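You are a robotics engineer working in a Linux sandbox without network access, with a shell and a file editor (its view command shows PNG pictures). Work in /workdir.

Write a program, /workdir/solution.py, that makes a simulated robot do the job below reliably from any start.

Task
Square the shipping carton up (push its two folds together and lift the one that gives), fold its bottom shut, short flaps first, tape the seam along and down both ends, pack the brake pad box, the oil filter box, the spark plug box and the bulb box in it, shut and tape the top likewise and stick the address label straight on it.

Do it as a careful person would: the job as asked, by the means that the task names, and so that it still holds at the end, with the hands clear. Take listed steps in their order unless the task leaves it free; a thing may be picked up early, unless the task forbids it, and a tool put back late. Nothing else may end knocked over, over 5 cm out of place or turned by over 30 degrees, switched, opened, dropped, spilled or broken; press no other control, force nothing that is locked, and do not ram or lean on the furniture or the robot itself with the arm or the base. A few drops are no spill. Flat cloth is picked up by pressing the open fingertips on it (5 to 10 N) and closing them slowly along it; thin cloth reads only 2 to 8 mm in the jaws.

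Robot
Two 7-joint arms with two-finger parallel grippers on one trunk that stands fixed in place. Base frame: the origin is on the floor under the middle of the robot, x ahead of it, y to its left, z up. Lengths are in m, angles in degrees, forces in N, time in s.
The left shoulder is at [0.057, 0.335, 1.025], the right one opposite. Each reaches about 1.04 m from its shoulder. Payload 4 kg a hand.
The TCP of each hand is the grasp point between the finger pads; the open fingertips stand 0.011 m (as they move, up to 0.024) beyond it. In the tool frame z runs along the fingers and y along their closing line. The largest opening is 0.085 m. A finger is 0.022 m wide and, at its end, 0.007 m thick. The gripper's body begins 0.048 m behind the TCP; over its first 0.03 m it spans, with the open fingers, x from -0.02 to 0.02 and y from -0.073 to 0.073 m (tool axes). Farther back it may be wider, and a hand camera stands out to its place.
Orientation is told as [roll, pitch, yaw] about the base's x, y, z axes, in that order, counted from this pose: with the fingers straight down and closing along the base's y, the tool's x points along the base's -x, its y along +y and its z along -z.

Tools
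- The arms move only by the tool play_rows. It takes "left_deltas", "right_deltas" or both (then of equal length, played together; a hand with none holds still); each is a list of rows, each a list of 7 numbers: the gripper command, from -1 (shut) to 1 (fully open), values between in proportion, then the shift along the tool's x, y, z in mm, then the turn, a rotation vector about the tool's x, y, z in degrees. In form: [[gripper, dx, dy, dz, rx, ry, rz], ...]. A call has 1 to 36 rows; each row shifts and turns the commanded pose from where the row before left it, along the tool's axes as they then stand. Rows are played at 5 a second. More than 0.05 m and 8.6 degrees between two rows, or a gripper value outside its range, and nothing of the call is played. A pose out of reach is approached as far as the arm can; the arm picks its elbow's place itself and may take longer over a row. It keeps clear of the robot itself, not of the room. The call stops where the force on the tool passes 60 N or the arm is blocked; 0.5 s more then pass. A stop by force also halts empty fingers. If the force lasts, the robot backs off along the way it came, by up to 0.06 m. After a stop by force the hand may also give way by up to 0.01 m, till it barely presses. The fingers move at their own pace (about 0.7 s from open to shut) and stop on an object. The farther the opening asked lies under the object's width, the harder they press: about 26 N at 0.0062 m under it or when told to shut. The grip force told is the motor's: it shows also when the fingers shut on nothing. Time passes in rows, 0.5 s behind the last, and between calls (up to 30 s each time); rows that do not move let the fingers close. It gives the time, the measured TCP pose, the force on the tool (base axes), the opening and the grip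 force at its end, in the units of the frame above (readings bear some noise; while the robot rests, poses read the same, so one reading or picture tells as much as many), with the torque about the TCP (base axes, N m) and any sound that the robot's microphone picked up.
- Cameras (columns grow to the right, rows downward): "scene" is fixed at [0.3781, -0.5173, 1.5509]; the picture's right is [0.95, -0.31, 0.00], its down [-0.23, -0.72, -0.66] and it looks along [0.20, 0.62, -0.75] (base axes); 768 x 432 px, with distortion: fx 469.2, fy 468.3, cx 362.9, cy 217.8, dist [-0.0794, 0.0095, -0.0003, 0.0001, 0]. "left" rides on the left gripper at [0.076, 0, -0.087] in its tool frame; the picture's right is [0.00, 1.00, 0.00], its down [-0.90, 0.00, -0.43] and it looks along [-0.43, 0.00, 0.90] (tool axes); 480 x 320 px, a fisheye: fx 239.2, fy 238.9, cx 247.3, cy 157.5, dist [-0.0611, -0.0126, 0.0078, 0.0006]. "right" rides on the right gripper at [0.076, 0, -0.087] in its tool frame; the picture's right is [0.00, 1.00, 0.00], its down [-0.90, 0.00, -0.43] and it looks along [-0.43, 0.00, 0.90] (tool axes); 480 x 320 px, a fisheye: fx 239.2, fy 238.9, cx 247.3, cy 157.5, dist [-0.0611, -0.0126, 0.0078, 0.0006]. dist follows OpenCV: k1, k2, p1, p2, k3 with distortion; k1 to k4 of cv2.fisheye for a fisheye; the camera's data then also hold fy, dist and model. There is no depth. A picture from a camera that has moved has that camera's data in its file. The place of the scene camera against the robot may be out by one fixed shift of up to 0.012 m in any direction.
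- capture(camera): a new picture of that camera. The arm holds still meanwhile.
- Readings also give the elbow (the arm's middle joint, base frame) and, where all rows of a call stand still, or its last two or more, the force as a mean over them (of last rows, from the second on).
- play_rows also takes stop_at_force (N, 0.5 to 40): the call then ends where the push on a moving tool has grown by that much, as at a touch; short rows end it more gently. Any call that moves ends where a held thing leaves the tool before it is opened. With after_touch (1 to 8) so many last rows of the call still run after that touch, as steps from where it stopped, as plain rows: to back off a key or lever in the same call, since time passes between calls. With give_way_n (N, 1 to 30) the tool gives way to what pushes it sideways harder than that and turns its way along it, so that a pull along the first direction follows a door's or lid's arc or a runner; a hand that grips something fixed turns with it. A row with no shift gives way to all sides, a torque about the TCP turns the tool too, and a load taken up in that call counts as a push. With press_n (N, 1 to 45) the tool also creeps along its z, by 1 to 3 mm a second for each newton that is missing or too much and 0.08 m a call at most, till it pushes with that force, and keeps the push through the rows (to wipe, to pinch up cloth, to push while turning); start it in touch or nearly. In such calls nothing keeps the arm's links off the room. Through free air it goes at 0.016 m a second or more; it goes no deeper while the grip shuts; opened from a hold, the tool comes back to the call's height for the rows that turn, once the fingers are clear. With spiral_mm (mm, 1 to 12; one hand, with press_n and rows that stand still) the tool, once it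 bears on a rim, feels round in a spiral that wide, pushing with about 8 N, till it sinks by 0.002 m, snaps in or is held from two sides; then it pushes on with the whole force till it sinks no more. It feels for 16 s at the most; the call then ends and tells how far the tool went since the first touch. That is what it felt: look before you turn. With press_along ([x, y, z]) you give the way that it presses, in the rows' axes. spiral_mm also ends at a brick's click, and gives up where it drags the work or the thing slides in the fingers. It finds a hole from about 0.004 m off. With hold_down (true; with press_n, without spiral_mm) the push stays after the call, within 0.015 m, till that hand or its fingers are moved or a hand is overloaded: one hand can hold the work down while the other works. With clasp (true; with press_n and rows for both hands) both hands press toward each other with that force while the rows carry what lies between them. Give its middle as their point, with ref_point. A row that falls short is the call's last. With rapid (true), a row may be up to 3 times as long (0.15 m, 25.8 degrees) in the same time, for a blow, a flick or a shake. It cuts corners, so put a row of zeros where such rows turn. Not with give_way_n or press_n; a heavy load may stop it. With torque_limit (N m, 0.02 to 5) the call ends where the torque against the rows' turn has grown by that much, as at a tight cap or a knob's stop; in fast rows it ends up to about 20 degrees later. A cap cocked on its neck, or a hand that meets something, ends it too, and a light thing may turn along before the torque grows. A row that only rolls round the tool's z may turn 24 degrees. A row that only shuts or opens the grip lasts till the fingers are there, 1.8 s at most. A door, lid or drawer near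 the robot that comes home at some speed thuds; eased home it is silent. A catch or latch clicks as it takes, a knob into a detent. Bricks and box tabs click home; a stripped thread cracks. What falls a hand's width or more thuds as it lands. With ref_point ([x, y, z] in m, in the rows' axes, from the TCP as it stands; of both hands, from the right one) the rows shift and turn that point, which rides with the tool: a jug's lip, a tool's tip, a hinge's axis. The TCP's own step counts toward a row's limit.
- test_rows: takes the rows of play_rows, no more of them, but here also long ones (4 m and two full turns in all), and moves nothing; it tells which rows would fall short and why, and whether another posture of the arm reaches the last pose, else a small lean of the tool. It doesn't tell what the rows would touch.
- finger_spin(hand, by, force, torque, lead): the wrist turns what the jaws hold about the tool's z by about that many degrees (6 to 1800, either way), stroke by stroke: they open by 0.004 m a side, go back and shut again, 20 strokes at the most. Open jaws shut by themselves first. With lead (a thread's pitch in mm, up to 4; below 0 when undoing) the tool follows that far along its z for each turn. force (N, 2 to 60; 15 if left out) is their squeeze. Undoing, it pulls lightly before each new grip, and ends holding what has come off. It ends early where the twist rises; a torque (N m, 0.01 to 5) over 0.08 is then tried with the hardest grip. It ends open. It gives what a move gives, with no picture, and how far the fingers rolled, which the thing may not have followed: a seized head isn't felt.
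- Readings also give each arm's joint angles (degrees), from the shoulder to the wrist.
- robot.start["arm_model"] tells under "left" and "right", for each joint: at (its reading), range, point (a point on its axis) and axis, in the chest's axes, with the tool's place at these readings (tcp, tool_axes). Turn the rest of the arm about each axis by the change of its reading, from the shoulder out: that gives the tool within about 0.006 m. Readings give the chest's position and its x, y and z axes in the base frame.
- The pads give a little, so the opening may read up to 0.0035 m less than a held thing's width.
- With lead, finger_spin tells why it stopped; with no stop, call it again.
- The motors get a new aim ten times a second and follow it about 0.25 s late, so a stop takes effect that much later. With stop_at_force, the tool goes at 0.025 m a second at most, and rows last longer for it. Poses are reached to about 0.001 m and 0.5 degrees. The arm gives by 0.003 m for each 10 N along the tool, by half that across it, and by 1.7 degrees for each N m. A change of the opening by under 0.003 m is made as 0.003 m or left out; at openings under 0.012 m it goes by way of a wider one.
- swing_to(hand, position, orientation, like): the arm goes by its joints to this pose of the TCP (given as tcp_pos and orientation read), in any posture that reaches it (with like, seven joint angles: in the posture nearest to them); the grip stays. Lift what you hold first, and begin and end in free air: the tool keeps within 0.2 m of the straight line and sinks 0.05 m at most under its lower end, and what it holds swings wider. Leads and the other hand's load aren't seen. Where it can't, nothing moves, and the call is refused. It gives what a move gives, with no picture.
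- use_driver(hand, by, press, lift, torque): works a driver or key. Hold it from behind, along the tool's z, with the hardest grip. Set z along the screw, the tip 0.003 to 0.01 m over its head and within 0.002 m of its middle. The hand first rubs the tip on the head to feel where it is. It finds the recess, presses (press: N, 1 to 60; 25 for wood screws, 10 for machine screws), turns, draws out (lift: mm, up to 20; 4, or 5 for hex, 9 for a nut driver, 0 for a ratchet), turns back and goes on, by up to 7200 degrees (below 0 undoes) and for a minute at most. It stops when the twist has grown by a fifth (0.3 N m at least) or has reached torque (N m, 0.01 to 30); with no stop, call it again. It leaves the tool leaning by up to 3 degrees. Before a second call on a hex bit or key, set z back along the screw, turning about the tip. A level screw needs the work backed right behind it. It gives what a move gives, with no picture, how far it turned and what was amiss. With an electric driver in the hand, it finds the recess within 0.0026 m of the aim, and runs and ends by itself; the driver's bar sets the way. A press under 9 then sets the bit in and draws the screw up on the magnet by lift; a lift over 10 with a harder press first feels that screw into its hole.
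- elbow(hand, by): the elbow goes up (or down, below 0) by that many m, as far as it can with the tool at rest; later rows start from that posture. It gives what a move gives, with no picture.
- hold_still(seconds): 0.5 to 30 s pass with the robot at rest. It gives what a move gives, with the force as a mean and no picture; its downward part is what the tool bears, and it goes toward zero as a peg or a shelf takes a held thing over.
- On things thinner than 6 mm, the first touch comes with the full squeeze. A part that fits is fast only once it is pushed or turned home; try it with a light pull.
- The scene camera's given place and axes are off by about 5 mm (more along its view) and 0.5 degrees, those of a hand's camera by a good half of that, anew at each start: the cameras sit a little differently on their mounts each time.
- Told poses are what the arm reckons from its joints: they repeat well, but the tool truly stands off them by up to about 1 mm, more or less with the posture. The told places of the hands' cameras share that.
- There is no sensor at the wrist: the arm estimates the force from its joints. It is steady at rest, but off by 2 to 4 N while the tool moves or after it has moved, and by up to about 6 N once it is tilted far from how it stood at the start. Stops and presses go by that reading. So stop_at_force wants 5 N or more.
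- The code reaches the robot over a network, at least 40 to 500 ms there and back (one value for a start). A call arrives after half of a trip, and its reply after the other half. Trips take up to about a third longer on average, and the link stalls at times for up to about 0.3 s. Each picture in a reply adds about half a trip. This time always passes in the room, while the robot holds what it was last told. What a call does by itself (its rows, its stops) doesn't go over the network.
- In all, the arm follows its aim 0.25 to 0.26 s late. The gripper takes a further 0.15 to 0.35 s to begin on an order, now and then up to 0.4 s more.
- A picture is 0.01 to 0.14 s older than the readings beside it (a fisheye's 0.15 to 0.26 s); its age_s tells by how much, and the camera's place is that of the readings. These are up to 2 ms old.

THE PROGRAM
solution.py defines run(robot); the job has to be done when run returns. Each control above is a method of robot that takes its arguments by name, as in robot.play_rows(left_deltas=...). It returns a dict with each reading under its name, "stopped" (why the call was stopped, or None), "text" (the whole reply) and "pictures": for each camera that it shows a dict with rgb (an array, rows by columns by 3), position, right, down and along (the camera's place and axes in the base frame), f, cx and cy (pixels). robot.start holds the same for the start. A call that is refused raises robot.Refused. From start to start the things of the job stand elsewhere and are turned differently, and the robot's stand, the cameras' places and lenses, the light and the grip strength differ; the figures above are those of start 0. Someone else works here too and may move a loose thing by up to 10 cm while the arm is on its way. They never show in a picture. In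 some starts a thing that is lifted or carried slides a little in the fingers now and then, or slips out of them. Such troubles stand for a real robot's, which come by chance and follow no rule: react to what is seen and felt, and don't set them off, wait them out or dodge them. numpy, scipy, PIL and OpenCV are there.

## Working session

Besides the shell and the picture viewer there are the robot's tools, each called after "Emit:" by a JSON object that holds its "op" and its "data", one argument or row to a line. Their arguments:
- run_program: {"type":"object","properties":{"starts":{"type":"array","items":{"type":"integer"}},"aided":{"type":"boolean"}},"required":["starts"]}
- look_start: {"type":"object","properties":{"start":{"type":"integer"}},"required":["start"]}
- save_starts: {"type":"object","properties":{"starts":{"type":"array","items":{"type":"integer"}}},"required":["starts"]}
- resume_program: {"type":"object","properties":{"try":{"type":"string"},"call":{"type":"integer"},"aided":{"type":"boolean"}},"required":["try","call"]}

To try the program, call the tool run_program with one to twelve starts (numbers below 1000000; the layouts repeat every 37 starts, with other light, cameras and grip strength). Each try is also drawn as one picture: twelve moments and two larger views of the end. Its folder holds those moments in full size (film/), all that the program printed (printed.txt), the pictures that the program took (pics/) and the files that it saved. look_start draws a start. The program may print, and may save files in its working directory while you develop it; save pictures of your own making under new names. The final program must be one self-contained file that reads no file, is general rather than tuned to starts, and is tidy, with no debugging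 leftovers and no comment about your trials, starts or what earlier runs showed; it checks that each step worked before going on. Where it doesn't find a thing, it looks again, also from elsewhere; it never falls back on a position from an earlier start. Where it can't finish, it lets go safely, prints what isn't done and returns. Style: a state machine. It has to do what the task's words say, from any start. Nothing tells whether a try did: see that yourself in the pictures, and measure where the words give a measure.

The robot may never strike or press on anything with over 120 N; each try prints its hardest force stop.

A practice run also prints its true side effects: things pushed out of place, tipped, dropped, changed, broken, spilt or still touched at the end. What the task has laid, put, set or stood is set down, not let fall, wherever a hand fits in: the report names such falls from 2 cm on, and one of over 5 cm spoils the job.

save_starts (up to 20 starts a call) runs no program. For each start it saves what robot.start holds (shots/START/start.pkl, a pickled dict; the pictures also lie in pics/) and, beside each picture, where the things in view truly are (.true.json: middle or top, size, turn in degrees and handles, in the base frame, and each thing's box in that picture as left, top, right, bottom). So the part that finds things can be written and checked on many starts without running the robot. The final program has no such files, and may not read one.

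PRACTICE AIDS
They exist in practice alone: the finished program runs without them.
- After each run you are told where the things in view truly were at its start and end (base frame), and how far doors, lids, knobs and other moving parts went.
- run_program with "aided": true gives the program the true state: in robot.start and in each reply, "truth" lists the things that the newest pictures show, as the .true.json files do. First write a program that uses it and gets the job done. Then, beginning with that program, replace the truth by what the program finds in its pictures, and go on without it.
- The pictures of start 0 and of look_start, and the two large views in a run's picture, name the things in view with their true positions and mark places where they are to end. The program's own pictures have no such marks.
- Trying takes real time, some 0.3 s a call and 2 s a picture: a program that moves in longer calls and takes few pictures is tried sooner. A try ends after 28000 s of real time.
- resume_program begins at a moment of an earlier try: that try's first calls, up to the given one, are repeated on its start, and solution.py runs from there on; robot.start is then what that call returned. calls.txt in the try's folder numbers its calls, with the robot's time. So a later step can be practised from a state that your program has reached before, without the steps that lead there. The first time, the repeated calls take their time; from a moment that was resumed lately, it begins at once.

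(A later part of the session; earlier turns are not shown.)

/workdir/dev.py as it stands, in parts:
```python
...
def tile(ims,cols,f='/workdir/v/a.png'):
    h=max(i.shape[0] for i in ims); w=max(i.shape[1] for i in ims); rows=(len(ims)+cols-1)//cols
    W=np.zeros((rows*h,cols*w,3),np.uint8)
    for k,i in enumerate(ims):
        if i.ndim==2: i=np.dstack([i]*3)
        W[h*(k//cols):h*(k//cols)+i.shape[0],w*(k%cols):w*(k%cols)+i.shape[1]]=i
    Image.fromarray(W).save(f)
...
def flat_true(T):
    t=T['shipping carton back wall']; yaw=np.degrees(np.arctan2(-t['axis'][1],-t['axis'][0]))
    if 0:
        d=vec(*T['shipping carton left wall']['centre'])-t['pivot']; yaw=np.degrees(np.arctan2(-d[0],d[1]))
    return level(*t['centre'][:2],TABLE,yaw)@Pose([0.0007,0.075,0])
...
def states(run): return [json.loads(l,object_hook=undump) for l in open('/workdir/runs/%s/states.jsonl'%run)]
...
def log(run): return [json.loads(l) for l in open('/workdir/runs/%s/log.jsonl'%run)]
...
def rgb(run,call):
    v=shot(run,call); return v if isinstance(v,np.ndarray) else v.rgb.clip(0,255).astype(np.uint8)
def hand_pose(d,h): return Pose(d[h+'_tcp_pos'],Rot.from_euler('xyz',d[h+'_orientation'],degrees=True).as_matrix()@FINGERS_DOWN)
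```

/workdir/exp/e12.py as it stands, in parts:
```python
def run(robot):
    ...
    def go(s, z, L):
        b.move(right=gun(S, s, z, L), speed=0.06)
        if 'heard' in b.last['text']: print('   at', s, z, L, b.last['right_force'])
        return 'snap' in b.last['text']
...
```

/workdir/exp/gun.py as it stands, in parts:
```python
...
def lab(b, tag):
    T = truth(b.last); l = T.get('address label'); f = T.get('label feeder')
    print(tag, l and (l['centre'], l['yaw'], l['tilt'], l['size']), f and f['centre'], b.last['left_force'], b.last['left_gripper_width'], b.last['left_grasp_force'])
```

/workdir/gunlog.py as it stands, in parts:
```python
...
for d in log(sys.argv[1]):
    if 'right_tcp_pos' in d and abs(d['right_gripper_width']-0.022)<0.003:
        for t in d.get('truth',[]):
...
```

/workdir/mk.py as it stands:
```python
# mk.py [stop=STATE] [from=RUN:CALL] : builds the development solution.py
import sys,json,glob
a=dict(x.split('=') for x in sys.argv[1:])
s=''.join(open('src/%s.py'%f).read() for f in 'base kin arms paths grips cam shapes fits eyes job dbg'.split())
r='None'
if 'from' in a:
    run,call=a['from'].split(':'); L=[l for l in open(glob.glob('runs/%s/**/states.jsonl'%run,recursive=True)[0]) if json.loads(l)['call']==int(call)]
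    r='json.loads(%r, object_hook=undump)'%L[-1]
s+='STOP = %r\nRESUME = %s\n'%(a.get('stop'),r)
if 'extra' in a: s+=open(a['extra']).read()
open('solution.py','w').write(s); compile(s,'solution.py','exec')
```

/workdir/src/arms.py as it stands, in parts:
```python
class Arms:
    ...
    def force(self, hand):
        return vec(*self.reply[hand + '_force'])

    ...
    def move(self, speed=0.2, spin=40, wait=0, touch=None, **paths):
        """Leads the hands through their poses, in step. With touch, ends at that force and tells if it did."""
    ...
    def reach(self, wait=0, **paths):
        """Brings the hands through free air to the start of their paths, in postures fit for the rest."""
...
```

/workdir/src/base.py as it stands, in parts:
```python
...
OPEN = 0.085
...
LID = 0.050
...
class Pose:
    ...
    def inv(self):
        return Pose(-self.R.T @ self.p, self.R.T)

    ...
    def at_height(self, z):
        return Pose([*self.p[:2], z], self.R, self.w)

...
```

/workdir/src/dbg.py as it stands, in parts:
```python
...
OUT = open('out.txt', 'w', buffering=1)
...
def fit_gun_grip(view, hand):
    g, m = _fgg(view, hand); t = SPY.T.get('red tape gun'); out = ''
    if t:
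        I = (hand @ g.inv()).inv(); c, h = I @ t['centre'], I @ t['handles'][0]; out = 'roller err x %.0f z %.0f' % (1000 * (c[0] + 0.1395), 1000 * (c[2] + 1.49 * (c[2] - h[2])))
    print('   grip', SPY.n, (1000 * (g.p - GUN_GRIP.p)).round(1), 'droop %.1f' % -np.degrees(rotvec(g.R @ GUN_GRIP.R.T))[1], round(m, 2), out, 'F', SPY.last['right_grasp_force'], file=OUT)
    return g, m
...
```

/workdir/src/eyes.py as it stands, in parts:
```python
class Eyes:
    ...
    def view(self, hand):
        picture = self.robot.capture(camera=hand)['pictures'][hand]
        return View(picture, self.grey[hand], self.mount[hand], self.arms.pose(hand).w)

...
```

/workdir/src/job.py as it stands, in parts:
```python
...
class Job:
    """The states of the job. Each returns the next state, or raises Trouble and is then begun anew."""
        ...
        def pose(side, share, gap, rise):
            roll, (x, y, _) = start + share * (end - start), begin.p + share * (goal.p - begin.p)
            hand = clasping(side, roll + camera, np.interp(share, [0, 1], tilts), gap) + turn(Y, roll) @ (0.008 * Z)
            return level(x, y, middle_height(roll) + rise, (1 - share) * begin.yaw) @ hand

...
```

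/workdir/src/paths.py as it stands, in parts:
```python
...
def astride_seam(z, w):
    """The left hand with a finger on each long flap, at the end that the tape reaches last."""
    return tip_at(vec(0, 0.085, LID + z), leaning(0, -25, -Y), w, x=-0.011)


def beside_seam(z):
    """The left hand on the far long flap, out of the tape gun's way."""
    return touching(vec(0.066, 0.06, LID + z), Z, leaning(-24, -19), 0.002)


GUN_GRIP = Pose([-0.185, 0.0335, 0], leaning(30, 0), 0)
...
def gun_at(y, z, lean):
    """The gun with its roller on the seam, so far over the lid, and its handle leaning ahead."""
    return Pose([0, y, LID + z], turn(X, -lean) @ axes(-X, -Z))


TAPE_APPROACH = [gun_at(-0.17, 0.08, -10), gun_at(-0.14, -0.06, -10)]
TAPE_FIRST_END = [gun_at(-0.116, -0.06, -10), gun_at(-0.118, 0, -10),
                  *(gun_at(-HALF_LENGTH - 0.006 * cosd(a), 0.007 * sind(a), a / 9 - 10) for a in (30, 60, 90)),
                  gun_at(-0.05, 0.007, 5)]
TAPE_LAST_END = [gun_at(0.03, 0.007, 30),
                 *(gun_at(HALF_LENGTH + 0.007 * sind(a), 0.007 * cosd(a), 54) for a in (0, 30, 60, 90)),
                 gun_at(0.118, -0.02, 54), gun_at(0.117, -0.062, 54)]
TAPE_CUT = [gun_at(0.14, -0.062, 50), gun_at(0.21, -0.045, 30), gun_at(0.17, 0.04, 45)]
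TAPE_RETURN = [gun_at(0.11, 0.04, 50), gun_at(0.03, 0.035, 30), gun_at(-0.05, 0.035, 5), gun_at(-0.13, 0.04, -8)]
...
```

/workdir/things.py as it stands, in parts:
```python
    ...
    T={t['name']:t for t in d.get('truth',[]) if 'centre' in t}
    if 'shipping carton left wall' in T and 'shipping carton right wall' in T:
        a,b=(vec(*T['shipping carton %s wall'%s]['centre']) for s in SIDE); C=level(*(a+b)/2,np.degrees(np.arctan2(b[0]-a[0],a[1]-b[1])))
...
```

```bash
cd /workdir && cat runs/050_start8/out.txt | cut -c1-210
```

```text
# survey call 0 t 0.0
# lay_out call 7 t 17.6
   see 10 carton [0.6248, 0.0211, 0.74, -0.262] [1.81] 0.98 | true [0.624, 0.0205, 0.746] -0.5 lw=2
   astray 13 0.0
  ! 15 work:1379/state:1459/lay_out:1137 stopped in row 3 (left hand): the held thing left the tool
  ! 17 work:1379/state:1459/lay_out:1140 stopped in row 3 (right hand): the held thing left the tool
# lay_out call 18 t 38.1
   see 21 carton [0.6122, -0.0157, 0.74, -0.8824] [2.23] 0.98 | true [0.6115, -0.016, 0.746] -0.8 lw=2
# square call 21 t 40.3
   astray 24 0.0
# lay_out call 32 t 78.2
   see 35 carton [0.6117, -0.0315, 0.74, -0.7628] [88.09] 0.9 | true [0.6115, -0.032, 0.819] -0.8 lw=88.5
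# stand call 35 t 81.6
# fold call 42 t 102.4
   see 45 carton [0.5968, -0.0366, 0.8643, 0.605] [1.03 1.04 0.79 2.37] 0.75 | true [0.597, -0.0365, 0.864] 0.5 lw=88.1
# fold call 60 t 141.3
   see 63 carton [0.5975, -0.0391, 0.8643, -0.1765] [53.45 89.84 53.27 90.07] 0.83 | true [0.5965, -0.04, 0.864] -0.3 Kbf=51.3 fbf=51.3 ftf=1.5 lbf=87 lw=89.9 rbf=87
# take_gun call 63 t 143.8
   see 66 carton [0.5978, -0.0393, 0.8643, -0.0336] [53.03 89.89 53.62 90.  ] 0.85 | true [0.5965, -0.04, 0.864] -0.3 Kbf=51.3 fbf=51.3 ftf=1.5 lbf=87 lw=89.9 rbf=87
   see 75 carton [0.6188, -0.0475, 0.8643, 44.3839] [54.64 89.7  89.64 90.  ] 0.79 | true [0.6195, -0.0485, 0.864] 43.9 Kbf=50.2 fbf=49.4 lbf=87 lw=90 rbf=86.9
   see 84 carton [0.6309, -0.0368, 0.8643, 45.1709] [51.75 89.93 50.02 90.16] 0.83 | true [0.631, -0.0375, 0.864] 44.8 Kbf=50.1 fbf=49.4 lbf=87 lw=90 rbf=86.9
   see 86 tape gun [0.8124, -0.3859, 0.769, -5.4778] [] 0.88 | true ([0.678, -0.322, 0.769], -5.0, 0, [[0.583, -0.332, 0.769]])
   see 88 tape gun [0.813, -0.384, 0.769, -4.5777] [] 0.9 | true ([0.678, -0.322, 0.769], -5.0, 0, [[0.583, -0.332, 0.769]])
   astray 91 0.0
# tape call 95 t 201.9
   grip 101 [ 0.8  0.  -2.1] droop 2.1 0.89 roller err x -1 z 4 F 24.4
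   grip 105 [ 0.8  0.  -1.9] droop 2.6 0.88 roller err x -0 z 2 F 24.8
  ! 107 work:1379/state:1459/tape:1227 stopped in row 3 (left hand): the held thing left the tool
   grip 109 [ 0.7  0.  -0.5] droop 0.7 0.88 roller err x -1 z 4 F 24.7
  ! 113 work:1379/state:1459/tape:1234 stopped in row 3 (left hand): the held thing left the tool
# put_gun_back call 116 t 254.2
   grip 119 [ 0.9  0.  -3. ] droop 3.6 0.84 roller err x 0 z 5 F 24.4
# check_tape call 123 t 270.0
   see 126 carton [0.6363, -0.0386, 0.8643, 45.9541] [80.68 90.   82.1  90.  ] 0.87 | true [0.636, -0.0385, 0.864] 45.5 Kbf=90.3 fbf=90.3 lbf=90 lw=90.1 rbf=90
   see 135 carton [0.6017, -0.0355, 0.8643, -0.8914] [84.82 89.93 85.13 89.8 ] 0.91 | true [0.6015, -0.036, 0.864] -0.3 Kbf=90.3 fbf=90.3 lbf=90 lw=90.1 rbf=90
# turn_over call 139 t 297.9
   see 142 carton [0.6018, -0.0359, 0.8643, -0.7749] [85.67 89.9  84.49 90.03] 0.9 | true [0.6015, -0.036, 0.864] -0.3 Kbf=90.3 fbf=90.3 lbf=90 lw=90.1 rbf=90
# take_box call 150 t 325.9
   see 153 carton [0.593, -0.0362, 0.79, -0.0359] [1.45 1.82 1.7  4.1 ] 0.89 | true [0.592, -0.037, 0.79] 0.0 Ktf=0.8 lbf=89.9 lw=90.1 rbf=89.9
   see 162 carton [0.585, 0.0526, 0.79, -0.1159] [1.35 1.21 1.49 2.52] 0.9 | true [0.5845, 0.052, 0.79] 0.3 Ktf=0.8 lbf=89.9 lw=90.1 rbf=89.9
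   see 165 brake pad box [0.5445, 0.2678, 0.755, 94.3358] [0.09 0.05 0.03] 0.98 | true ([0.543, 0.268, 0.755], -85.0, 0, '')
   see 167 oil filter box [0.5857, 0.3943, 0.764, 69.5966] [0.05 0.05 0.05] 0.98 | true ([0.584, 0.394, 0.764], -110.0, 0, '')
   see 169 spark plug box [0.6721, 0.282, 0.753, -175.8183] [0.08 0.03 0.03] 0.94 | true ([0.671, 0.281, 0.753], 4.0, 0, '')
   see 171 bulb box [0.6606, 0.3727, 0.759, 99.0642] [0.07 0.04 0.04] 0.97 | true ([0.66, 0.372, 0.759], -81.0, 0, '')
   astray 174 0.0
# pack_box call 177 t 370.2
# take_box call 185 t 388.6
   see 188 carton [0.5989, 0.0536, 0.79, -0.9534] [0.31 1.35 1.71 3.13] 0.87 | true [0.598, 0.0525, 0.79] -0.5 Ktf=-0.9 lbf=89.7 lw=90.1 rbf=89.7
   see 191 brake pad box [0.5446, 0.2679, 0.755, -85.9096] [0.09 0.05 0.03] 0.98 | true ([0.543, 0.268, 0.755], -85.0, 0, '')
   see 193 spark plug box [0.6715, 0.2815, 0.753, -175.5801] [0.08 0.03 0.03] 0.94 | true ([0.671, 0.281, 0.753], 4.0, 0, '')
   see 195 bulb box [0.6604, 0.3726, 0.759, 98.8364] [0.07 0.04 0.04] 0.97 | true ([0.66, 0.372, 0.759], -81.0, 0, '')
   astray 198 0.0
# pack_box call 201 t 413.8
  ! 204 work:1379/state:1459/pack_box:1308  row 1 (left hand): the force on the tool changed by as much as was asked; the commanded pose now lies on the row's line, as far along as the tool got
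# take_box call 206 t 424.0
   see 209 carton [0.5987, 0.053, 0.79, -1.1884] [-0.35  2.23  1.47  4.94] 0.91 | true [0.598, 0.0525, 0.79] -0.5 Ktf=-1 lbf=89.7 lw=90.1 rbf=89.7
   see 212 brake pad box [0.5447, 0.2679, 0.755, -85.4853] [0.09 0.05 0.03] 0.98 | true ([0.543, 0.268, 0.755], -85.0, 0, '')
   see 214 bulb box [0.6602, 0.3725, 0.759, 98.2298] [0.07 0.04 0.04] 0.96 | true ([0.66, 0.372, 0.759], -81.0, 0, '')
   astray 218 0.89
TROUBLE 218 the bulb box is not where it was [('take_box', 1280), ('expect', 1025)]
# take_box call 220 t 449.9
   see 223 carton [0.5989, 0.0533, 0.79, -0.9183] [-0.53  1.72  1.53  2.9 ] 0.89 | true [0.598, 0.0525, 0.79] -0.5 Ktf=-1 lbf=89.7 lw=90.1 rbf=89.7
   see 226 brake pad box [0.5443, 0.2679, 0.755, 93.8477] [0.09 0.05 0.03] 0.98 | true ([0.543, 0.268, 0.755], -85.0, 0, '')
   see 228 bulb box [0.6021, 0.3093, 0.759, 95.1729] [0.07 0.04 0.04] 0.92 | true ([0.602, 0.309, 0.759], -84.0, 0, '')
   see 230 bulb box [0.6034, 0.3088, 0.759, 96.2571] [0.07 0.04 0.04] 0.97 | true ([0.602, 0.309, 0.759], -84.0, 0, '')
   astray 234 0.0
# pack_box call 237 t 483.2
  ! 240 work:1379/state:1459/pack_box:1308  row 1 (left hand): the force on the tool changed by as much as was asked; the commanded pose now lies on the row's line, as far along as the tool got
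# take_box call 245 t 501.3
   see 249 carton [0.6024, 0.0537, 0.79, -2.5343] [-0.58  1.34  1.39  3.38] 0.9 | true [0.6015, 0.053, 0.79] -1.8 Ktf=-1.1 lbf=89.7 lw=90.1 rbf=89.7
   see 252 bulb box [0.6027, 0.3092, 0.759, 94.8642] [0.07 0.04 0.04] 0.95 | true ([0.602, 0.309, 0.759], -84.0, 0, '')
   astray 255 0.0
# pack_box call 258 t 533.9
# take_box call 263 t 544.4
# fold call 263 t 544.4
   see 266 carton [0.6035, 0.0541, 0.79, -3.116] [-0.38  0.94  1.06  3.18] 0.9 | true [0.603, 0.053, 0.79] -2.6 Ktf=-1.2 lbf=89.7 lw=90.1 rbf=89.7
# fold call 281 t 585.9
   see 284 carton [0.6054, 0.0528, 0.79, -2.042] [51.94 90.28 51.45 90.11] 0.96 | true [0.6045, 0.0525, 0.79] -1.8 Kbf=90 Ktf=51.2 ftf=51.4 lbf=89.7 ltf=87.1 lw=90.1 rbf=89.7 rtf=87.2
# take_gun call 284 t 587.9
   see 287 carton [0.6054, 0.0531, 0.79, -1.8225] [51.59 89.84 51.77 90.14] 0.95 | true [0.6045, 0.0525, 0.79] -1.8 Kbf=90 Ktf=51.2 ftf=51.4 lbf=89.7 ltf=87.1 lw=90.1 rbf=89.7 rtf=87.2
   see 298 carton [0.6318, -0.0359, 0.79, 45.5163] [54.44 90.   51.11 90.  ] 0.87 | true [0.6315, -0.037, 0.79] 45.2 Kbf=90 Ktf=50.9 ftf=51.2 lbf=89.7 ltf=87.1 lw=90.1 rtf=87.1
   see 300 tape gun [0.8178, -0.3844, 0.769, -5.1943] [] 0.9 | true ([0.683, -0.322, 0.769], -5.0, 0, [[0.588, -0.33, 0.769]])
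   astray 303 0.0
# tape call 307 t 635.2
   grip 313 [-1.5  0.  -1.7] droop 4.7 0.88 roller err x -1 z 3 F 24.4
   grip 317 [-1.6  0.  -0.9] droop 4.8 0.87 roller err x -1 z 3 F 24.3
  ! 319 work:1379/state:1459/tape:1227 stopped in row 3 (left hand): the held thing left the tool
   grip 321 [-0.7  0.  -1.4] droop 1.2 0.88 roller err x -1 z 2 F 24.9
  ! 325 work:1379/state:1459/tape:1234 stopped in row 3 (left hand): the held thing left the tool
# put_gun_back call 328 t 690.0
   grip 331 [ 1.   0.  -2.9] droop 1.7 0.89 roller err x 0 z 6 F 24.9
# check_tape call 335 t 707.2
   see 338 carton [0.6384, -0.0392, 0.79, 46.2367] [84.27 90.   84.64 89.83] 0.9 | true [0.6375, -0.04, 0.79] 46.3 Kbf=90 Ktf=90.3 ftf=90.3 lbf=89.7 ltf=90 lw=90.1 rtf=90
   see 347 carton [0.6003, -0.0365, 0.79, -0.6178] [87.06 89.7  86.12 89.93] 0.97 | true [0.5995, -0.037, 0.79] -0.3 Ktf=90.2 ftf=90.3 lbf=89.7 ltf=90 lw=90.1 rbf=89.7 rtf=90
# take_label call 351 t 737.7
   see 354 carton [0.6005, -0.0364, 0.79, -0.5947] [85.99 89.74 86.93 89.97] 0.97 | true [0.5995, -0.037, 0.79] -0.3 Ktf=90.2 ftf=90.3 lbf=89.7 ltf=90 lw=90.1 rbf=89.7 rtf=90
   see 356 label [0.8192, 0.2557, 0.815, 9.606] [] 0.69 | true ([0.818, 0.258, 0.815], -80.0, 0, '')
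# stick_label call 362 t 755.8
  ! 373 work:1379/state:1459/stick_label:1348 stopped in row 3 (right hand): the held thing left the tool
# check_label call 376 t 794.3
   see 379 carton [0.5998, -0.0366, 0.79, -0.3652] [85.82 89.93 85.85 90.07] 0.63 | true [0.5995, -0.037, 0.79] -0.3 Kbf=90 Ktf=90.2 ftf=90.3 lbf=89.7 ltf=90 lw=90 rbf=89.7 rtf=90
# end call 379 t 800.0
```

View /workdir/runs/050_start8/film.png

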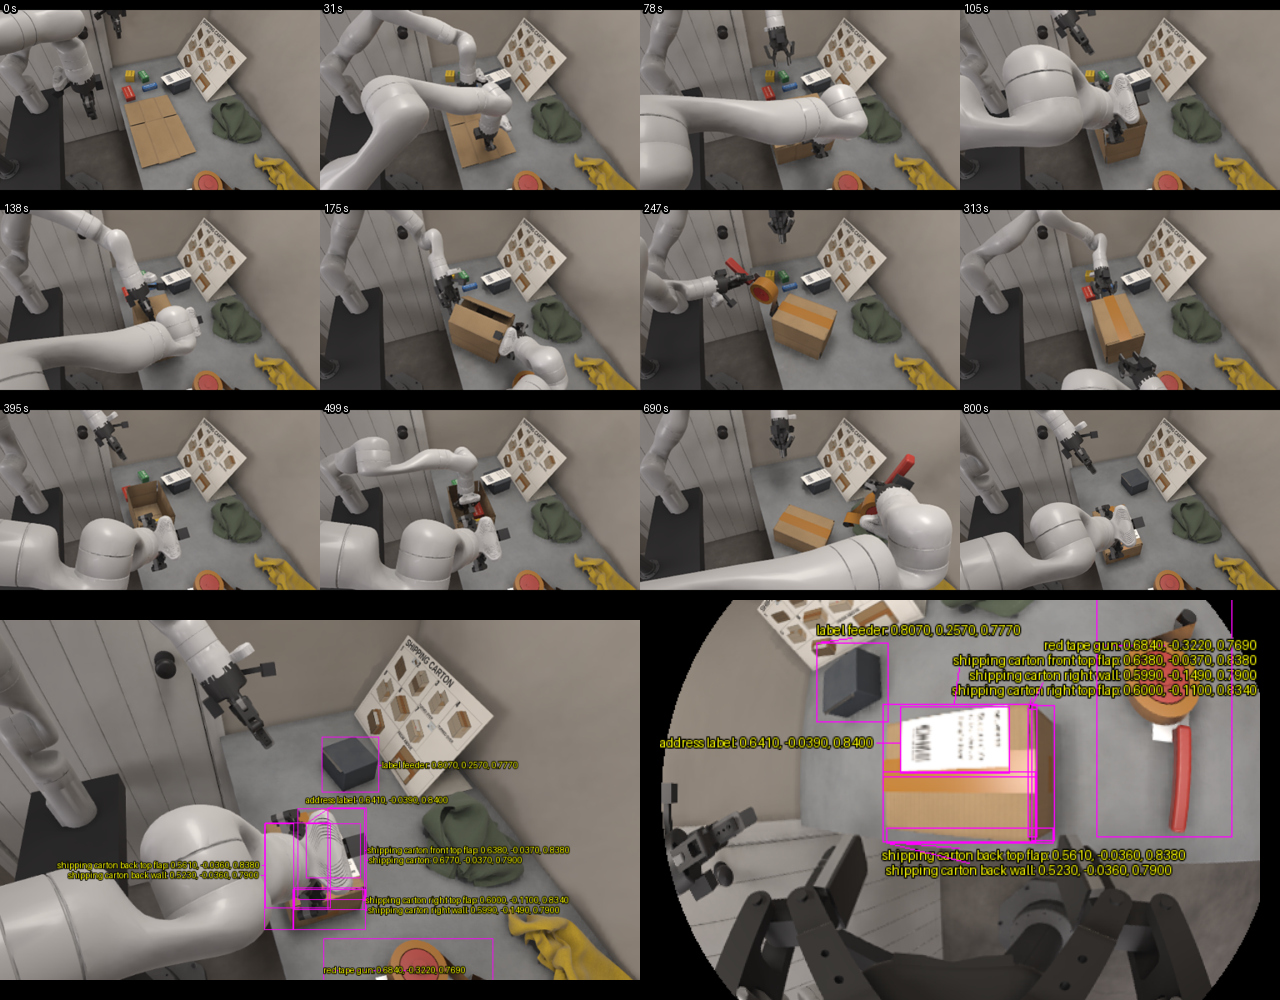

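```bash
cd /workdir && cat > ends.py <<'E'
from dev import *
ims=[]
for run in sys.argv[1:]:
    for d in log(run):
        if d['name']=='capture' and re.search(r'check_tape:\d+/tape',d['tag']):
            im=rgb(run,d['n'])[20:260,90:400].copy(); cv2.putText(im,'%s %d %s'%(run[4:],d['n'],d['kw']['camera']),(5,15),0,0.5,(0,255,255)); ims.append(im)
tile(ims,4)
E
python3 ends.py 050_start8 050_start9 050_start10 050_start32
```

```text
(no output)
```

View /workdir/v/a.png

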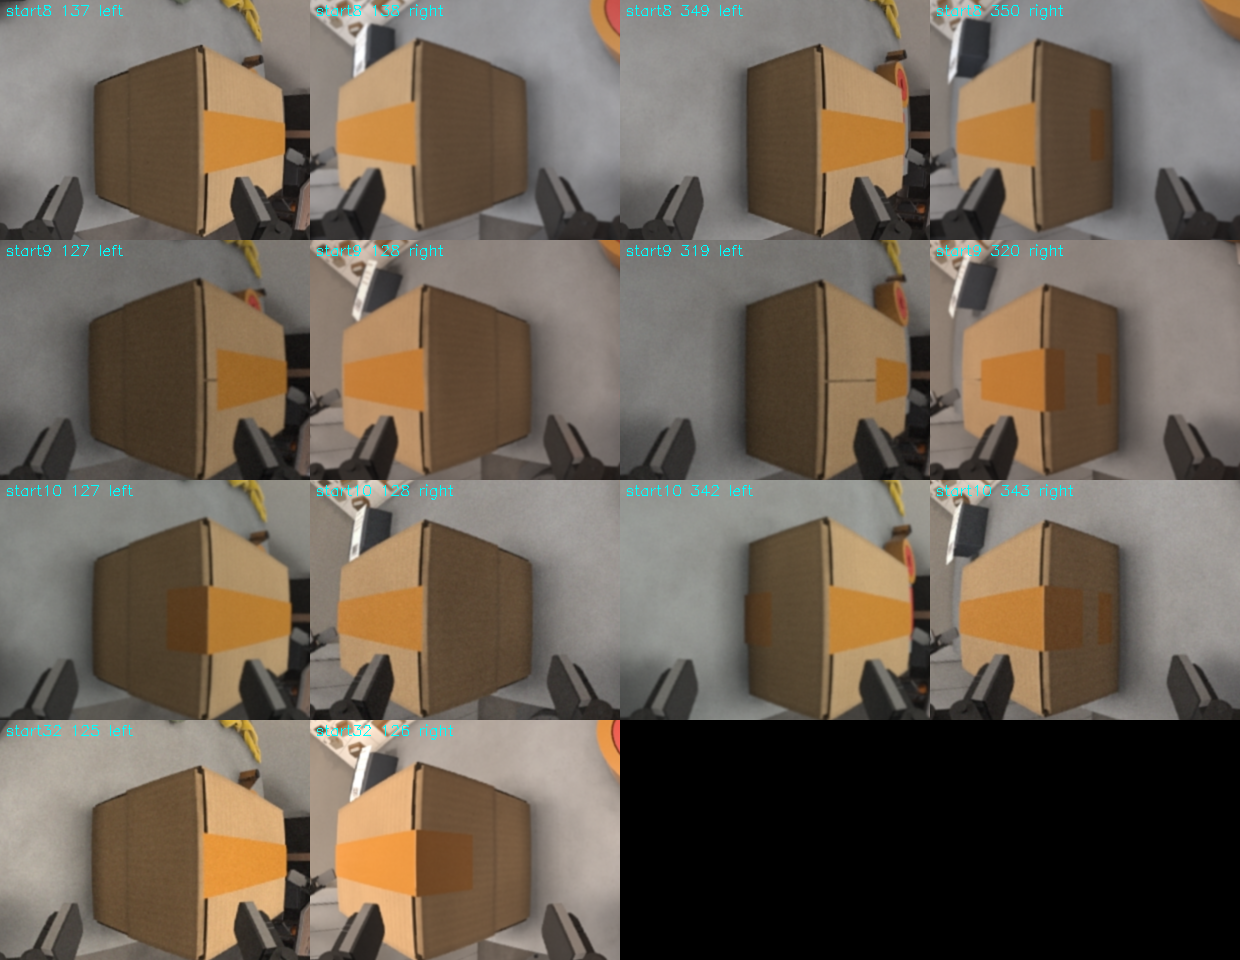

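```bash
cd /workdir && cat gunlog.py; cat > tl.py <<'E'
from dev import *
run=sys.argv[1]; S=[s for s in states(run) if s['state']=='tape']
L=log(run)
for s in S:
    C=s['job']['carton']; print('carton',C.p,round(C.yaw,1))
    for d in L:
        if d['n']<=s['call']: continue
        if '/tape:' not in d['tag'] : break
        if d['name']=='capture':
            T={t['name']:t for t in d.get('truth',[])}
            g=T.get('red tape gun'); w=T.get('shipping carton right wall'); w2=T.get('shipping carton left wall')
            print('     cap',d['n'],'wall',w and (1000*(C.inv()@w['centre'])).round(0),w2 and (1000*(C.inv()@w2['centre'])).round(0))
        if 'right_tcp_pos' not in d or d['name'] in('capture','refused'): continue
        G=C.inv()@hand_pose(d,'right')@GUN_GRIP.inv()
        print(d['n'],'roller',(1000*(G.p-LID*Z)).round(0),'Fr',(C.R.T@d['right_force']).round(1),'Fl',(C.R.T@d['left_force']).round(1),re.sub(r'[^a-z0-9, ]','',str(d.get('heard') or ''))[:80])
E
python3 tl.py 050_start8; python3 tl.py 050_start32
```

```text
from dev import *
last=None
for d in log(sys.argv[1]):
    if 'right_tcp_pos' in d and abs(d['right_gripper_width']-0.022)<0.003:
        for t in d.get('truth',[]):
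            if 'gun' in t['name']:
                I=(hand_pose(d,'right')@GUN_GRIP.inv()).inv(); c,h=I@t['centre'],I@t['handles'][0]; k=1000*np.r_[c,h]
                if last is None or abs(k-last).max()>1.5: print(d['n'],d['tag'][-10:],k.round(1),'droop %.1f pry %.1f'%(np.degrees(np.arctan2(h[2]-c[2],c[0]-h[0])),np.degrees(np.arctan2(c[1]-h[1],c[0]-h[0]))-10.3),d['right_grasp_force']); last=k
carton [ 0.6309 -0.0368  0.8643] 45.2
96 roller [-111. -347.   41.] Fr [-0.6  2.2 -3.3] Fl [-0.4  0.7 -0.4] 
97 roller [  -1. -171.   79.] Fr [ 1.2  3.3 -5.9] Fl [-0.4  0.7 -0.5] 
98 roller [  -1. -171.   79.] Fr [ 1.1  3.1 -6.1] Fl [-0.4  0.7 -0.5] 
99 roller [  -0. -171.   79.] Fr [ 1.4  3.2 -5.8] Fl [-0.2  1.9  0.9] 
100 roller [  -0. -170.   79.] Fr [ 1.4  2.9 -5.5] Fl [-1.8  5.4 19.7] 
     cap 101 wall None [  4. 112.  -0.]
102 roller [  -6. -138.  -61.] Fr [ 1.4  3.  -5.1] Fl [-1.8  5.2 19.5] 
103 roller [  -6. -124.  -61.] Fr [ 2.5 -0.6 -3.9] Fl [-1.7  5.4 19.7] 
104 roller [  -0. -123.  -62.] Fr [ 1.4 -1.1 -3.6] Fl [-1.7  5.4 19.7] 
     cap 105 wall [   2. -113.   -0.] [  4. 112.  -0.]
106 roller [  3. -50.  11.] Fr [0.9 2.2 3.8] Fl [-1.5  4.7 19.2] rip, rip
107 roller [  3. -47.  11.] Fr [ 1.   3.2 -2.8] Fl [-0.4  0.6 -0.6] 
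108 roller [  4. -51.  11.] Fr [1.  3.1 2. ] Fl [-2.6  6.9 18.4] 
     cap 109 wall None [  3. 112.  -0.]
110 roller [  1. 109.   9.] Fr [2.1 2.8 0.2] Fl [-2.   6.9 18.5] rip, rip, rip, rip
111 roller [  2. 119. -67.] Fr [ 2.9  7.1 -1.4] Fl [-1.   4.  13.5] 
112 roller [  1. 137. -65.] Fr [ 2.8  2.9 -3.9] Fl [-0.9  4.2 13.7] 
113 roller [  2. 137. -64.] Fr [ 2.6  2.8 -4. ] Fl [-1.   1.1 -0.5] 
114 roller [  1. 139. -63.] Fr [ 1.9  1.9 -4.9] Fl [-1.   0.6  0.2] 
115 roller [  2. 170.  38.] Fr [ 2.7  3.8 -4.9] Fl [-1.3  0.7  0.5] snap
116 roller [   0. -170.   78.] Fr [ 1.5  2.2 -4.9] Fl [-0.6  0.7  0.2] 
carton [ 0.6318 -0.0359  0.79  ] 45.5
308 roller [-101. -345.  104.] Fr [-0.3  1.8 -5.6] Fl [-0.7  1.7  0.5] 
309 roller [   0. -171.  153.] Fr [ 2.1  3.3 -5.6] Fl [-1.   1.6  0.4] 
310 roller [   0. -171.  153.] Fr [ 2.2  3.3 -5.5] Fl [-1.1  1.7  0.4] 
311 roller [   0. -171.  154.] Fr [ 2.2  2.6 -5. ] Fl [0.4 1.1 0. ] 
312 roller [   0. -171.  154.] Fr [ 1.7  2.8 -5.2] Fl [-0.7  4.4 18. ] 
     cap 313 wall None [  0. 112.   0.]
314 roller [ -15. -139.  -59.] Fr [ 1.4  3.5 -5.6] Fl [-0.1  5.1 18.2] 
315 roller [ -15. -123.  -59.] Fr [ 2.  -0.1 -5.6] Fl [-0.2  5.4 18.4] rip
316 roller [  -0. -123.  -59.] Fr [ 0.6  0.1 -5.1] Fl [-0.1  5.4 18.5] 
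     cap 317 wall None [  0. 112.   0.]
318 roller [  1. -49.  13.] Fr [0.7 2.3 3.1] Fl [-0.   5.2 18.5] snap, rip, rip
319 roller [  2. -46.  13.] Fr [ 0.4  3.2 -4. ] Fl [ 0.6  0.6 -0.5] 
320 roller [  2. -50.  13.] Fr [1.  3.7 3.3] Fl [-3.1  9.1 19. ] 
     cap 321 wall None [  0. 112.   0.]
322 roller [  1. 113.   9.] Fr [3.3 3.6 1. ] Fl [-3.1  8.7 18.9] rip, rip, rip, rip
323 roller [  1. 119. -65.] Fr [ 2.3  6.8 -4.3] Fl [-1.8  3.4 14.8] 
324 roller [  2. 139. -63.] Fr [ 2.2  3.2 -3.8] Fl [-1.7  3.4 14.9] 
325 roller [  2. 139. -63.] Fr [ 2.7  3.1 -3.8] Fl [-1.2  1.9 -0.4] 
326 roller [  2. 141. -61.] Fr [ 1.9  3.4 -4.4] Fl [-1.4  2.3 -0.2] 
327 roller [  2. 173.  40.] Fr [ 1.7  3.7 -4.5] Fl [-0.9  2.3 -0.2] snap
328 roller [  -0. -170.  152.] Fr [ 0.7  2.7 -4.7] Fl [-1.2  2.3 -0.5] 
carton [ 0.6799 -0.1022  0.8643] 44.6
84 roller [ -92. -380.   71.] Fr [ 0.4 -0.6 -2.9] Fl [-0.7  1.3 -1.2] 
85 roller [  -0. -171.   78.] Fr [-0.1 -1.1 -1.8] Fl [-2.1  1.3 -3.3] 
86 roller [  -0. -171.   79.] Fr [-0.4  0.1 -2.8] Fl [-2.   1.4 -3.2] 
87 roller [  -0. -171.   79.] Fr [-0.8 -0.1 -2.3] Fl [-1.7  1.1 -1.6] 
88 roller [  -0. -171.   79.] Fr [-2.2 -0.5 -2.4] Fl [-1.3  4.5  5.7] 
89 roller [  -1. -171.   79.] Fr [-2.2 -0.4 -2.2] Fl [-0.9  4.4 20.5] 
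     cap 90 wall None [  0. 113.  -0.]
91 roller [  -1. -139.  -63.] Fr [-1.6 -0.9 -3. ] Fl [-0.8  4.3 20.4] 
92 roller [  -2. -124.  -63.] Fr [-0.7 -5.6 -0.8] Fl [-1.7  5.1 21.2] 
93 roller [   1. -124.  -63.] Fr [-1.9 -6.1 -3.3] Fl [-1.7  5.1 21. ] 
     cap 94 wall [   0. -111.   -0.] [  0. 113.  -0.]
95 roller [  4. -51.  11.] Fr [-1.8 -2.1  8. ] Fl [-1.5  4.3 20.5] rip, rip, rip
96 roller [  4. -50.  11.] Fr [-1.1 -2.3  8.2] Fl [ 0.5  7.2 18. ] 
     cap 97 wall None [  0. 113.  -0.]
98 roller [  2. 110.   9.] Fr [-2.5 -1.4  3.6] Fl [ 0.4  7.1 18.2] rip, rip, rip, rip
99 roller [  3. 120. -67.] Fr [-1.   3.2 -3.7] Fl [-1.3  0.6 17.8] 
100 roller [  2. 139. -64.] Fr [-1.7 -2.  -2.6] Fl [-0.6  0.3 14.4] 
101 roller [  2. 138. -64.] Fr [-1.8 -1.6 -3.2] Fl [-2.1 -1.3 -0.6] 
102 roller [  3. 138. -64.] Fr [-0.7 -0.9 -3. ] Fl [ 1.4 -0.8 -0.3] 
103 roller [  2. 169.  38.] Fr [-1.1 -0.6 -2.3] Fl [ 1.1 -0.1 -0.7] snap
104 roller [   0. -171.   79.] Fr [-2.6 -1.4 -1.8] Fl [-0.9 -1.6 -1. ] 
```

```bash
cd /workdir && python3 tl.py 050_start9 | grep -v -e ' -171\.' -e ' -170\.'; grep grip runs/050_start9/out.txt runs/050_start10/out.txt | cut -c10-; python3 gunlog.py 050_start9
```

```text
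carton [ 0.5667 -0.093   0.8643] 45.0
     cap 89 wall None [  2. 112.  -0.]
90 roller [  -2. -140.  -61.] Fr [-0.2  3.  -3.5] Fl [-0.8  1.3 20.7] 
91 roller [  -3. -123.  -61.] Fr [-1.4 -0.3 -4.5] Fl [-1.1  1.4 20.9] 
92 roller [  -1. -122.  -62.] Fr [-2.1  0.2 -4.4] Fl [-1.   1.7 20.8] 
     cap 93 wall [  -0. -111.   -0.] [  2. 112.  -0.]
94 roller [  1. -55.  13.] Fr [-0.5  0.9  8.3] Fl [-0.7  1.3 20.6] rip
95 roller [  1. -54.  14.] Fr [ 0.6  2.2 -2.5] Fl [-0.8 -1.6  0.8] rip
96 roller [  3. -53.  13.] Fr [2.  2.6 8.2] Fl [-2.4  4.4 17.2] 
     cap 97 wall None [  2. 113.  -0.]
98 roller [  0. 109.  10.] Fr [2.2 3.6 1.2] Fl [-2.3  4.9 17.6] rip, rip, rip, rip
99 roller [  1. 109. -52.] Fr [1.1 3.6 5.1] Fl [-2.3  4.7 17.3] 
100 roller [ -0. 131. -53.] Fr [1.2 0.9 4.8] Fl [-2.3  4.9 17.2] 
101 roller [ -0. 131. -53.] Fr [1.1 1.8 5.4] Fl [-0.1 -1.1  0.5] 
102 roller [  1. 169.  38.] Fr [ 2.   3.3 -5.3] Fl [-1.1 -0.1  0.9] snap
103 roller [   1. -172.   78.] Fr [ 0.6  3.9 -5.4] Fl [-0.2 -2.1  1.4] 
carton [ 0.5752 -0.0846  0.79  ] 45.8
278 roller [-101. -358.  101.] Fr [-0.5  1.9 -5.5] Fl [ 1.9 -2.7  0.5] 
     cap 283 wall None [  1. 111.   0.]
284 roller [  -3. -139.  -60.] Fr [-1.1  3.8 -3.8] Fl [ 0.3  3.4 20. ] 
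285 roller [  -4. -123.  -61.] Fr [-1.1 -0.2 -5.6] Fl [ 0.4  3.5 20.1] rip
286 roller [  -1. -123.  -62.] Fr [-1.7 -0.8 -5.4] Fl [ 0.3  3.5 20.1] 
     cap 287 wall None [  1. 111.   0.]
288 roller [  1. -53.  12.] Fr [0.5 1.9 7.8] Fl [ 0.8  3.  19.8] snap, rip, rip
289 roller [  2. -50.  12.] Fr [0.2 1.6 6.7] Fl [-0.9  5.5 18.7] 
     cap 290 wall None [  1. 111.   0.]
291 roller [ -1. 112.   9.] Fr [ 1.   2.9 -0.2] Fl [-1.   5.6 19.2] rip, rip
292 roller [ -1. 121. -66.] Fr [ 2.4  5.7 -4.2] Fl [-1.3  1.5 14.3] snap
293 roller [ -1. 139. -63.] Fr [ 0.6  2.1 -4.5] Fl [-1.   1.4 16.2] 
294 roller [ -1. 139. -63.] Fr [ 1.1  2.2 -4.2] Fl [ 0.3 -1.5  0. ] 
295 roller [ -1. 169.  39.] Fr [ 1.3  3.9 -6.2] Fl [ 0.7 -1.1  1.1] 
start9/out.txt:   grip 89 [ 0.3  0.  -0.4] droop 0.7 0.91 roller err x 0 z 2 F 24.7
start9/out.txt:   grip 93 [ 0.5  0.  -0.4] droop 0.8 0.9 roller err x 0 z 2 F 24.6
start9/out.txt:   grip 97 [ 1.1  0.  -2.7] droop -1.7 0.91 roller err x 1 z 6 F 24.0
start9/out.txt:   grip 106 [-8.9  0.  -4. ] droop 9.2 0.85 roller err x 0 z -1 F 24.8
start9/out.txt:   grip 283 [ 0.8  0.  -0.1] droop 0.8 0.92 roller err x -0 z 1 F 24.9
start9/out.txt:   grip 287 [0.6 0.  0.2] droop 0.8 0.9 roller err x -0 z 1 F 24.9
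start9/out.txt:   grip 290 [ 2.3  0.  -1. ] droop -1.6 0.91 roller err x 1 z 4 F 24.7
start9/out.txt:   grip 299 [ 2.2  0.  -2.8] droop -0.3 0.93 roller err x 1 z 5 F 24.8
start10/out.txt:   grip 89 [ 1.2  0.  -2.6] droop 1.1 0.92 roller err x 0 z 2 F 42.9
start10/out.txt:   grip 93 [ 1.2  0.  -2.8] droop 1.2 0.92 roller err x 0 z 2 F 43.6
start10/out.txt:   grip 96 [ 1.   0.  -2.9] droop 0.8 0.91 roller err x -1 z 4 F 42.7
start10/out.txt:   grip 106 [ 1.5  0.  -3.3] droop 0.0 0.93 roller err x 1 z 4 F 42.4
start10/out.txt:   grip 305 [ 2.   0.  -0.6] droop 0.3 0.93 roller err x -0 z 1 F 42.8
start10/out.txt:   grip 309 [ 1.6  0.  -0.2] droop 0.1 0.92 roller err x -1 z 1 F 42.8
start10/out.txt:   grip 312 [ 2.   0.  -0.2] droop -0.1 0.91 roller err x -1 z -0 F 42.8
start10/out.txt:   grip 322 [ 2.1  0.  -2.8] droop 1.0 0.93 roller err x 1 z 1 F 43.2
82 e_gun:1198 [-139.7   49.5    0.5 -233.9   32.2    0.4] droop -0.1 pry 0.2 24.2
85 /tape:1213 [-139.6   51.4    1.2 -233.1   34.4    2. ] droop 0.5 pry -0.0 25.2
95 /tape:1227 [-139.    50.5    3.2 -233.1   35.7   -2. ] droop -3.2 pry -1.4 24.8
98 /tape:1230 [-140.6   51.6    3.9 -233.2   32.5   -3.7] droop -4.7 pry 1.3 24.5
102 /tape:1235 [-133.7   51.3    6.7 -225.6   34.1   -7.1] droop -8.6 pry 0.3 24.4
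104 _back:1242 [-129.9   50.4   -5.2 -221.9   33.1    9.2] droop 8.9 pry 0.4 25.4
275 e_gun:1198 [-140.9   49.5    0.1 -234.4   32.7   -0.3] droop -0.2 pry -0.1 25.0
278 /tape:1213 [-139.7   50.3    0.6 -232.9   33.3    2. ] droop 0.9 pry 0.0 24.9
279 /tape:1213 [-140.5   52.2    0.9 -233.9   35.     2.1] droop 0.7 pry 0.1 24.5
286 /tape:1224 [-140.3   51.6    0.8 -233.6   33.2    2.4] droop 1.0 pry 0.9 24.9
288 /tape:1226 [-140.4   51.2    2.8 -234.5   35.2   -1.9] droop -2.8 pry -0.6 24.7
291 /tape:1230 [-141.4   51.9    3.  -233.7   33.2   -3.8] droop -4.2 pry 1.2 25.1
292 /tape:1231 [-140.8   51.1    2.3 -233.2   35.    -3.3] droop -3.5 pry -0.4 25.0
296 /tape:1236 [-141.2   51.     2.8 -234.9   35.4   -2.6] droop -3.3 pry -0.9 24.4
297 _back:1242 [-141.6   49.6    0.6 -235.3   33.7   -3. ] droop -2.2 pry -0.7 24.5
301 _back:1245 [-140.8   50.    -0.3 -234.3   33.     0.1] droop 0.2 pry 0.0 24.5
```

```bash
cd /workdir && python3 - <<'E'
from dev import *
L=log('050_start8')
ims=[rgb('050_start8',n) for n in (88,101,105,109)]
tile(ims,2)
E
```

```text
(no output)
```

View /workdir/v/a.png

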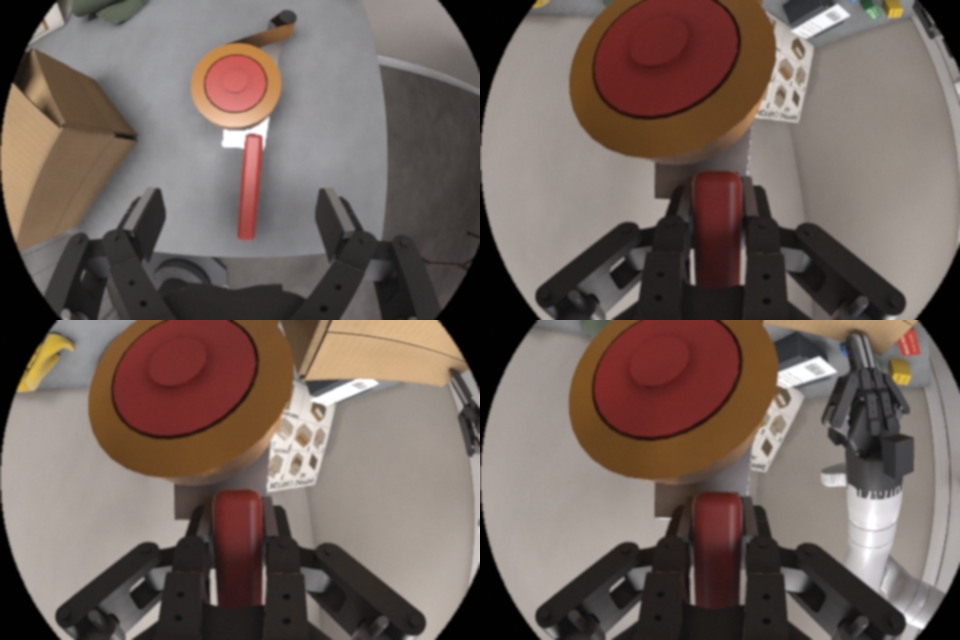

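```bash
cd /workdir && grep '^# tape' runs/050_start9/out.txt; python3 - <<'E'
from dev import *
C=[s for s in states('050_start9') if s['state']=='tape'][0]['job']['carton']
for d in log('050_start9'):
    if 96<=d['n']<=103 and 'right_tcp_pos' in d:
        T={t['name']:t for t in d.get('truth',[])}
        print(d['n'],d['right_gripper_width'],{k[16:] or k:((1000*(C.inv()@t['centre'])).round(0).tolist(),t.get('now')) for k,t in T.items() if 'carton' in k or 'gun' in k})
E
cat > x.py <<'E'
def report(self, tag):
    a, C, T = self.arms, self.carton, SPY.T
    G = C.inv() @ a.pose('right') @ GUN_GRIP.inv(); out = ''
    t = T.get('red tape gun')
    if t:
        I = (a.pose('right') @ GUN_GRIP.inv()).inv(); c, h = I @ t['centre'], I @ t['handles'][0]
        out = 'slide %.0f droop %.1f pry %.1f' % (1000 * h[0] + 234, np.degrees(np.arctan2(h[2] - c[2], c[0] - h[0])), np.degrees(np.arctan2(c[1] - h[1], c[0] - h[0])) - 10.3)
    w = T.get('left wall')
    print(tag, (1000 * (G.p - LID * Z)).round(0), 'F', (C.R.T @ a.force('right')).round(1), 'w', a.reply['right_gripper_width'], a.reply['right_grasp_force'], out, w and (1000 * (C.inv() @ w['centre'])).round(0), a.heard, file=OUT); a.heard = ''
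def tape(self):
    arms, carton, grip = self.arms, self.carton, GUN_GRIP
    def leading(path): return [carton @ gun @ grip for gun in path]
    ready = leading(TAPE_APPROACH)[0].at_height(1.17)
    arms.reach(right=[ready, *leading(TAPE_APPROACH + TAPE_FIRST_END + TAPE_LAST_END + TAPE_CUT + TAPE_RETURN)])
    press = [carton @ astride_seam(z, w) for z, w in ((0.09, OPEN), (0.014, OPEN), (0.008, 0.065), (0.002, 0.045), (-0.014, 0.045))]
    arms.reach(left=[*press, carton @ beside_seam(0)])
    arms.move(left=press, speed=0.05)
    arms.move(right=leading(TAPE_APPROACH), speed=0.12)
    self.eyes.view('right'); report(self, 'free')
    for y in (-0.120, -0.116, -0.112, -0.108, -0.104, -0.100, -0.096, -0.092, -0.104):
        arms.move(right=leading([gun_at(y, -0.06, -10)]), speed=0.035, wait=0.4); report(self, y)
    for z in (-0.04, -0.02, -0.005):
        arms.move(right=leading([gun_at(-0.104, z, -10)]), speed=0.035); report(self, z)
    arms.move(right=leading([gun_at(-0.14, z, -10)]), speed=0.035); report(self, 'off')
Job.tape = tape
E
python3 mk.py from=050_start9:83 extra=x.py
```

```text
# tape call 84 t 187.9
# tape call 277 t 587.7Traceback (most recent call last):
  File "<stdin>", line 6, in <module>
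KeyError: 'centre'
Traceback (most recent call last):
  File "/workdir/mk.py", line 8, in <module>
    r='json.loads(%r, object_hook=undump)'%L[-1]
                                           ~^^^^
IndexError: list index out of range
```

```bash
cd /workdir && python3 mk.py from=050_start9:84 extra=x.py; python3 - <<'E'
from dev import *
C=[s for s in states('050_start9') if s['state']=='tape'][0]['job']['carton']
for d in log('050_start9'):
    if 98<=d['n']<=102 and 'right_tcp_pos' in d:
        T={t['name']:t for t in d.get('truth',[])}
        print(d['n'],d['right_gripper_width'],{k[16:] or k:((1000*(C.inv()@t['centre'])).round(0).tolist(),t.get('now')) for k,t in T.items() if ('wall' in k or 'gun' in k or 'back bot' in k) and 'centre' in t})
E
```

```text
98 0.022 {'back bottom flap': ([39.0, 1.0, 48.0], 90.3), 'red tape gun': ([-3.0, 196.0, 183.0], None), 'back wall': ([77.0, 1.0, -0.0], 90.0), 'left wall': ([2.0, 113.0, -0.0], 90.0)}
99 0.0332 {'red tape gun': ([-5.0, 200.0, 136.0], None), 'back bottom flap': ([39.0, 1.0, 48.0], 90.3), 'back wall': ([77.0, -0.0, -0.0], 90.0), 'left wall': ([2.0, 113.0, -0.0], 90.0)}
100 0.034 {'back bottom flap': ([39.0, 1.0, 48.0], 90.3), 'red tape gun': ([-6.0, 211.0, 142.0], None), 'back wall': ([77.0, 1.0, -0.0], 90.0), 'left wall': ([2.0, 113.0, -0.0], 90.0)}
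101 0.034 {'red tape gun': ([-5.0, 211.0, 141.0], None), 'left wall': ([2.0, 113.0, -0.0], 90.0), 'back bottom flap': ([39.0, 1.0, 48.0], 90.3), 'back wall': ([77.0, 1.0, -0.0], 90.0)}
102 0.022 {'red tape gun': ([-6.0, 227.0, 219.0], None), 'left wall': ([2.0, 118.0, -0.0], 90.0), 'back bottom flap': ([38.0, 5.0, 48.0], 90.3), 'back wall': ([77.0, 5.0, -0.0], 90.0)}
```

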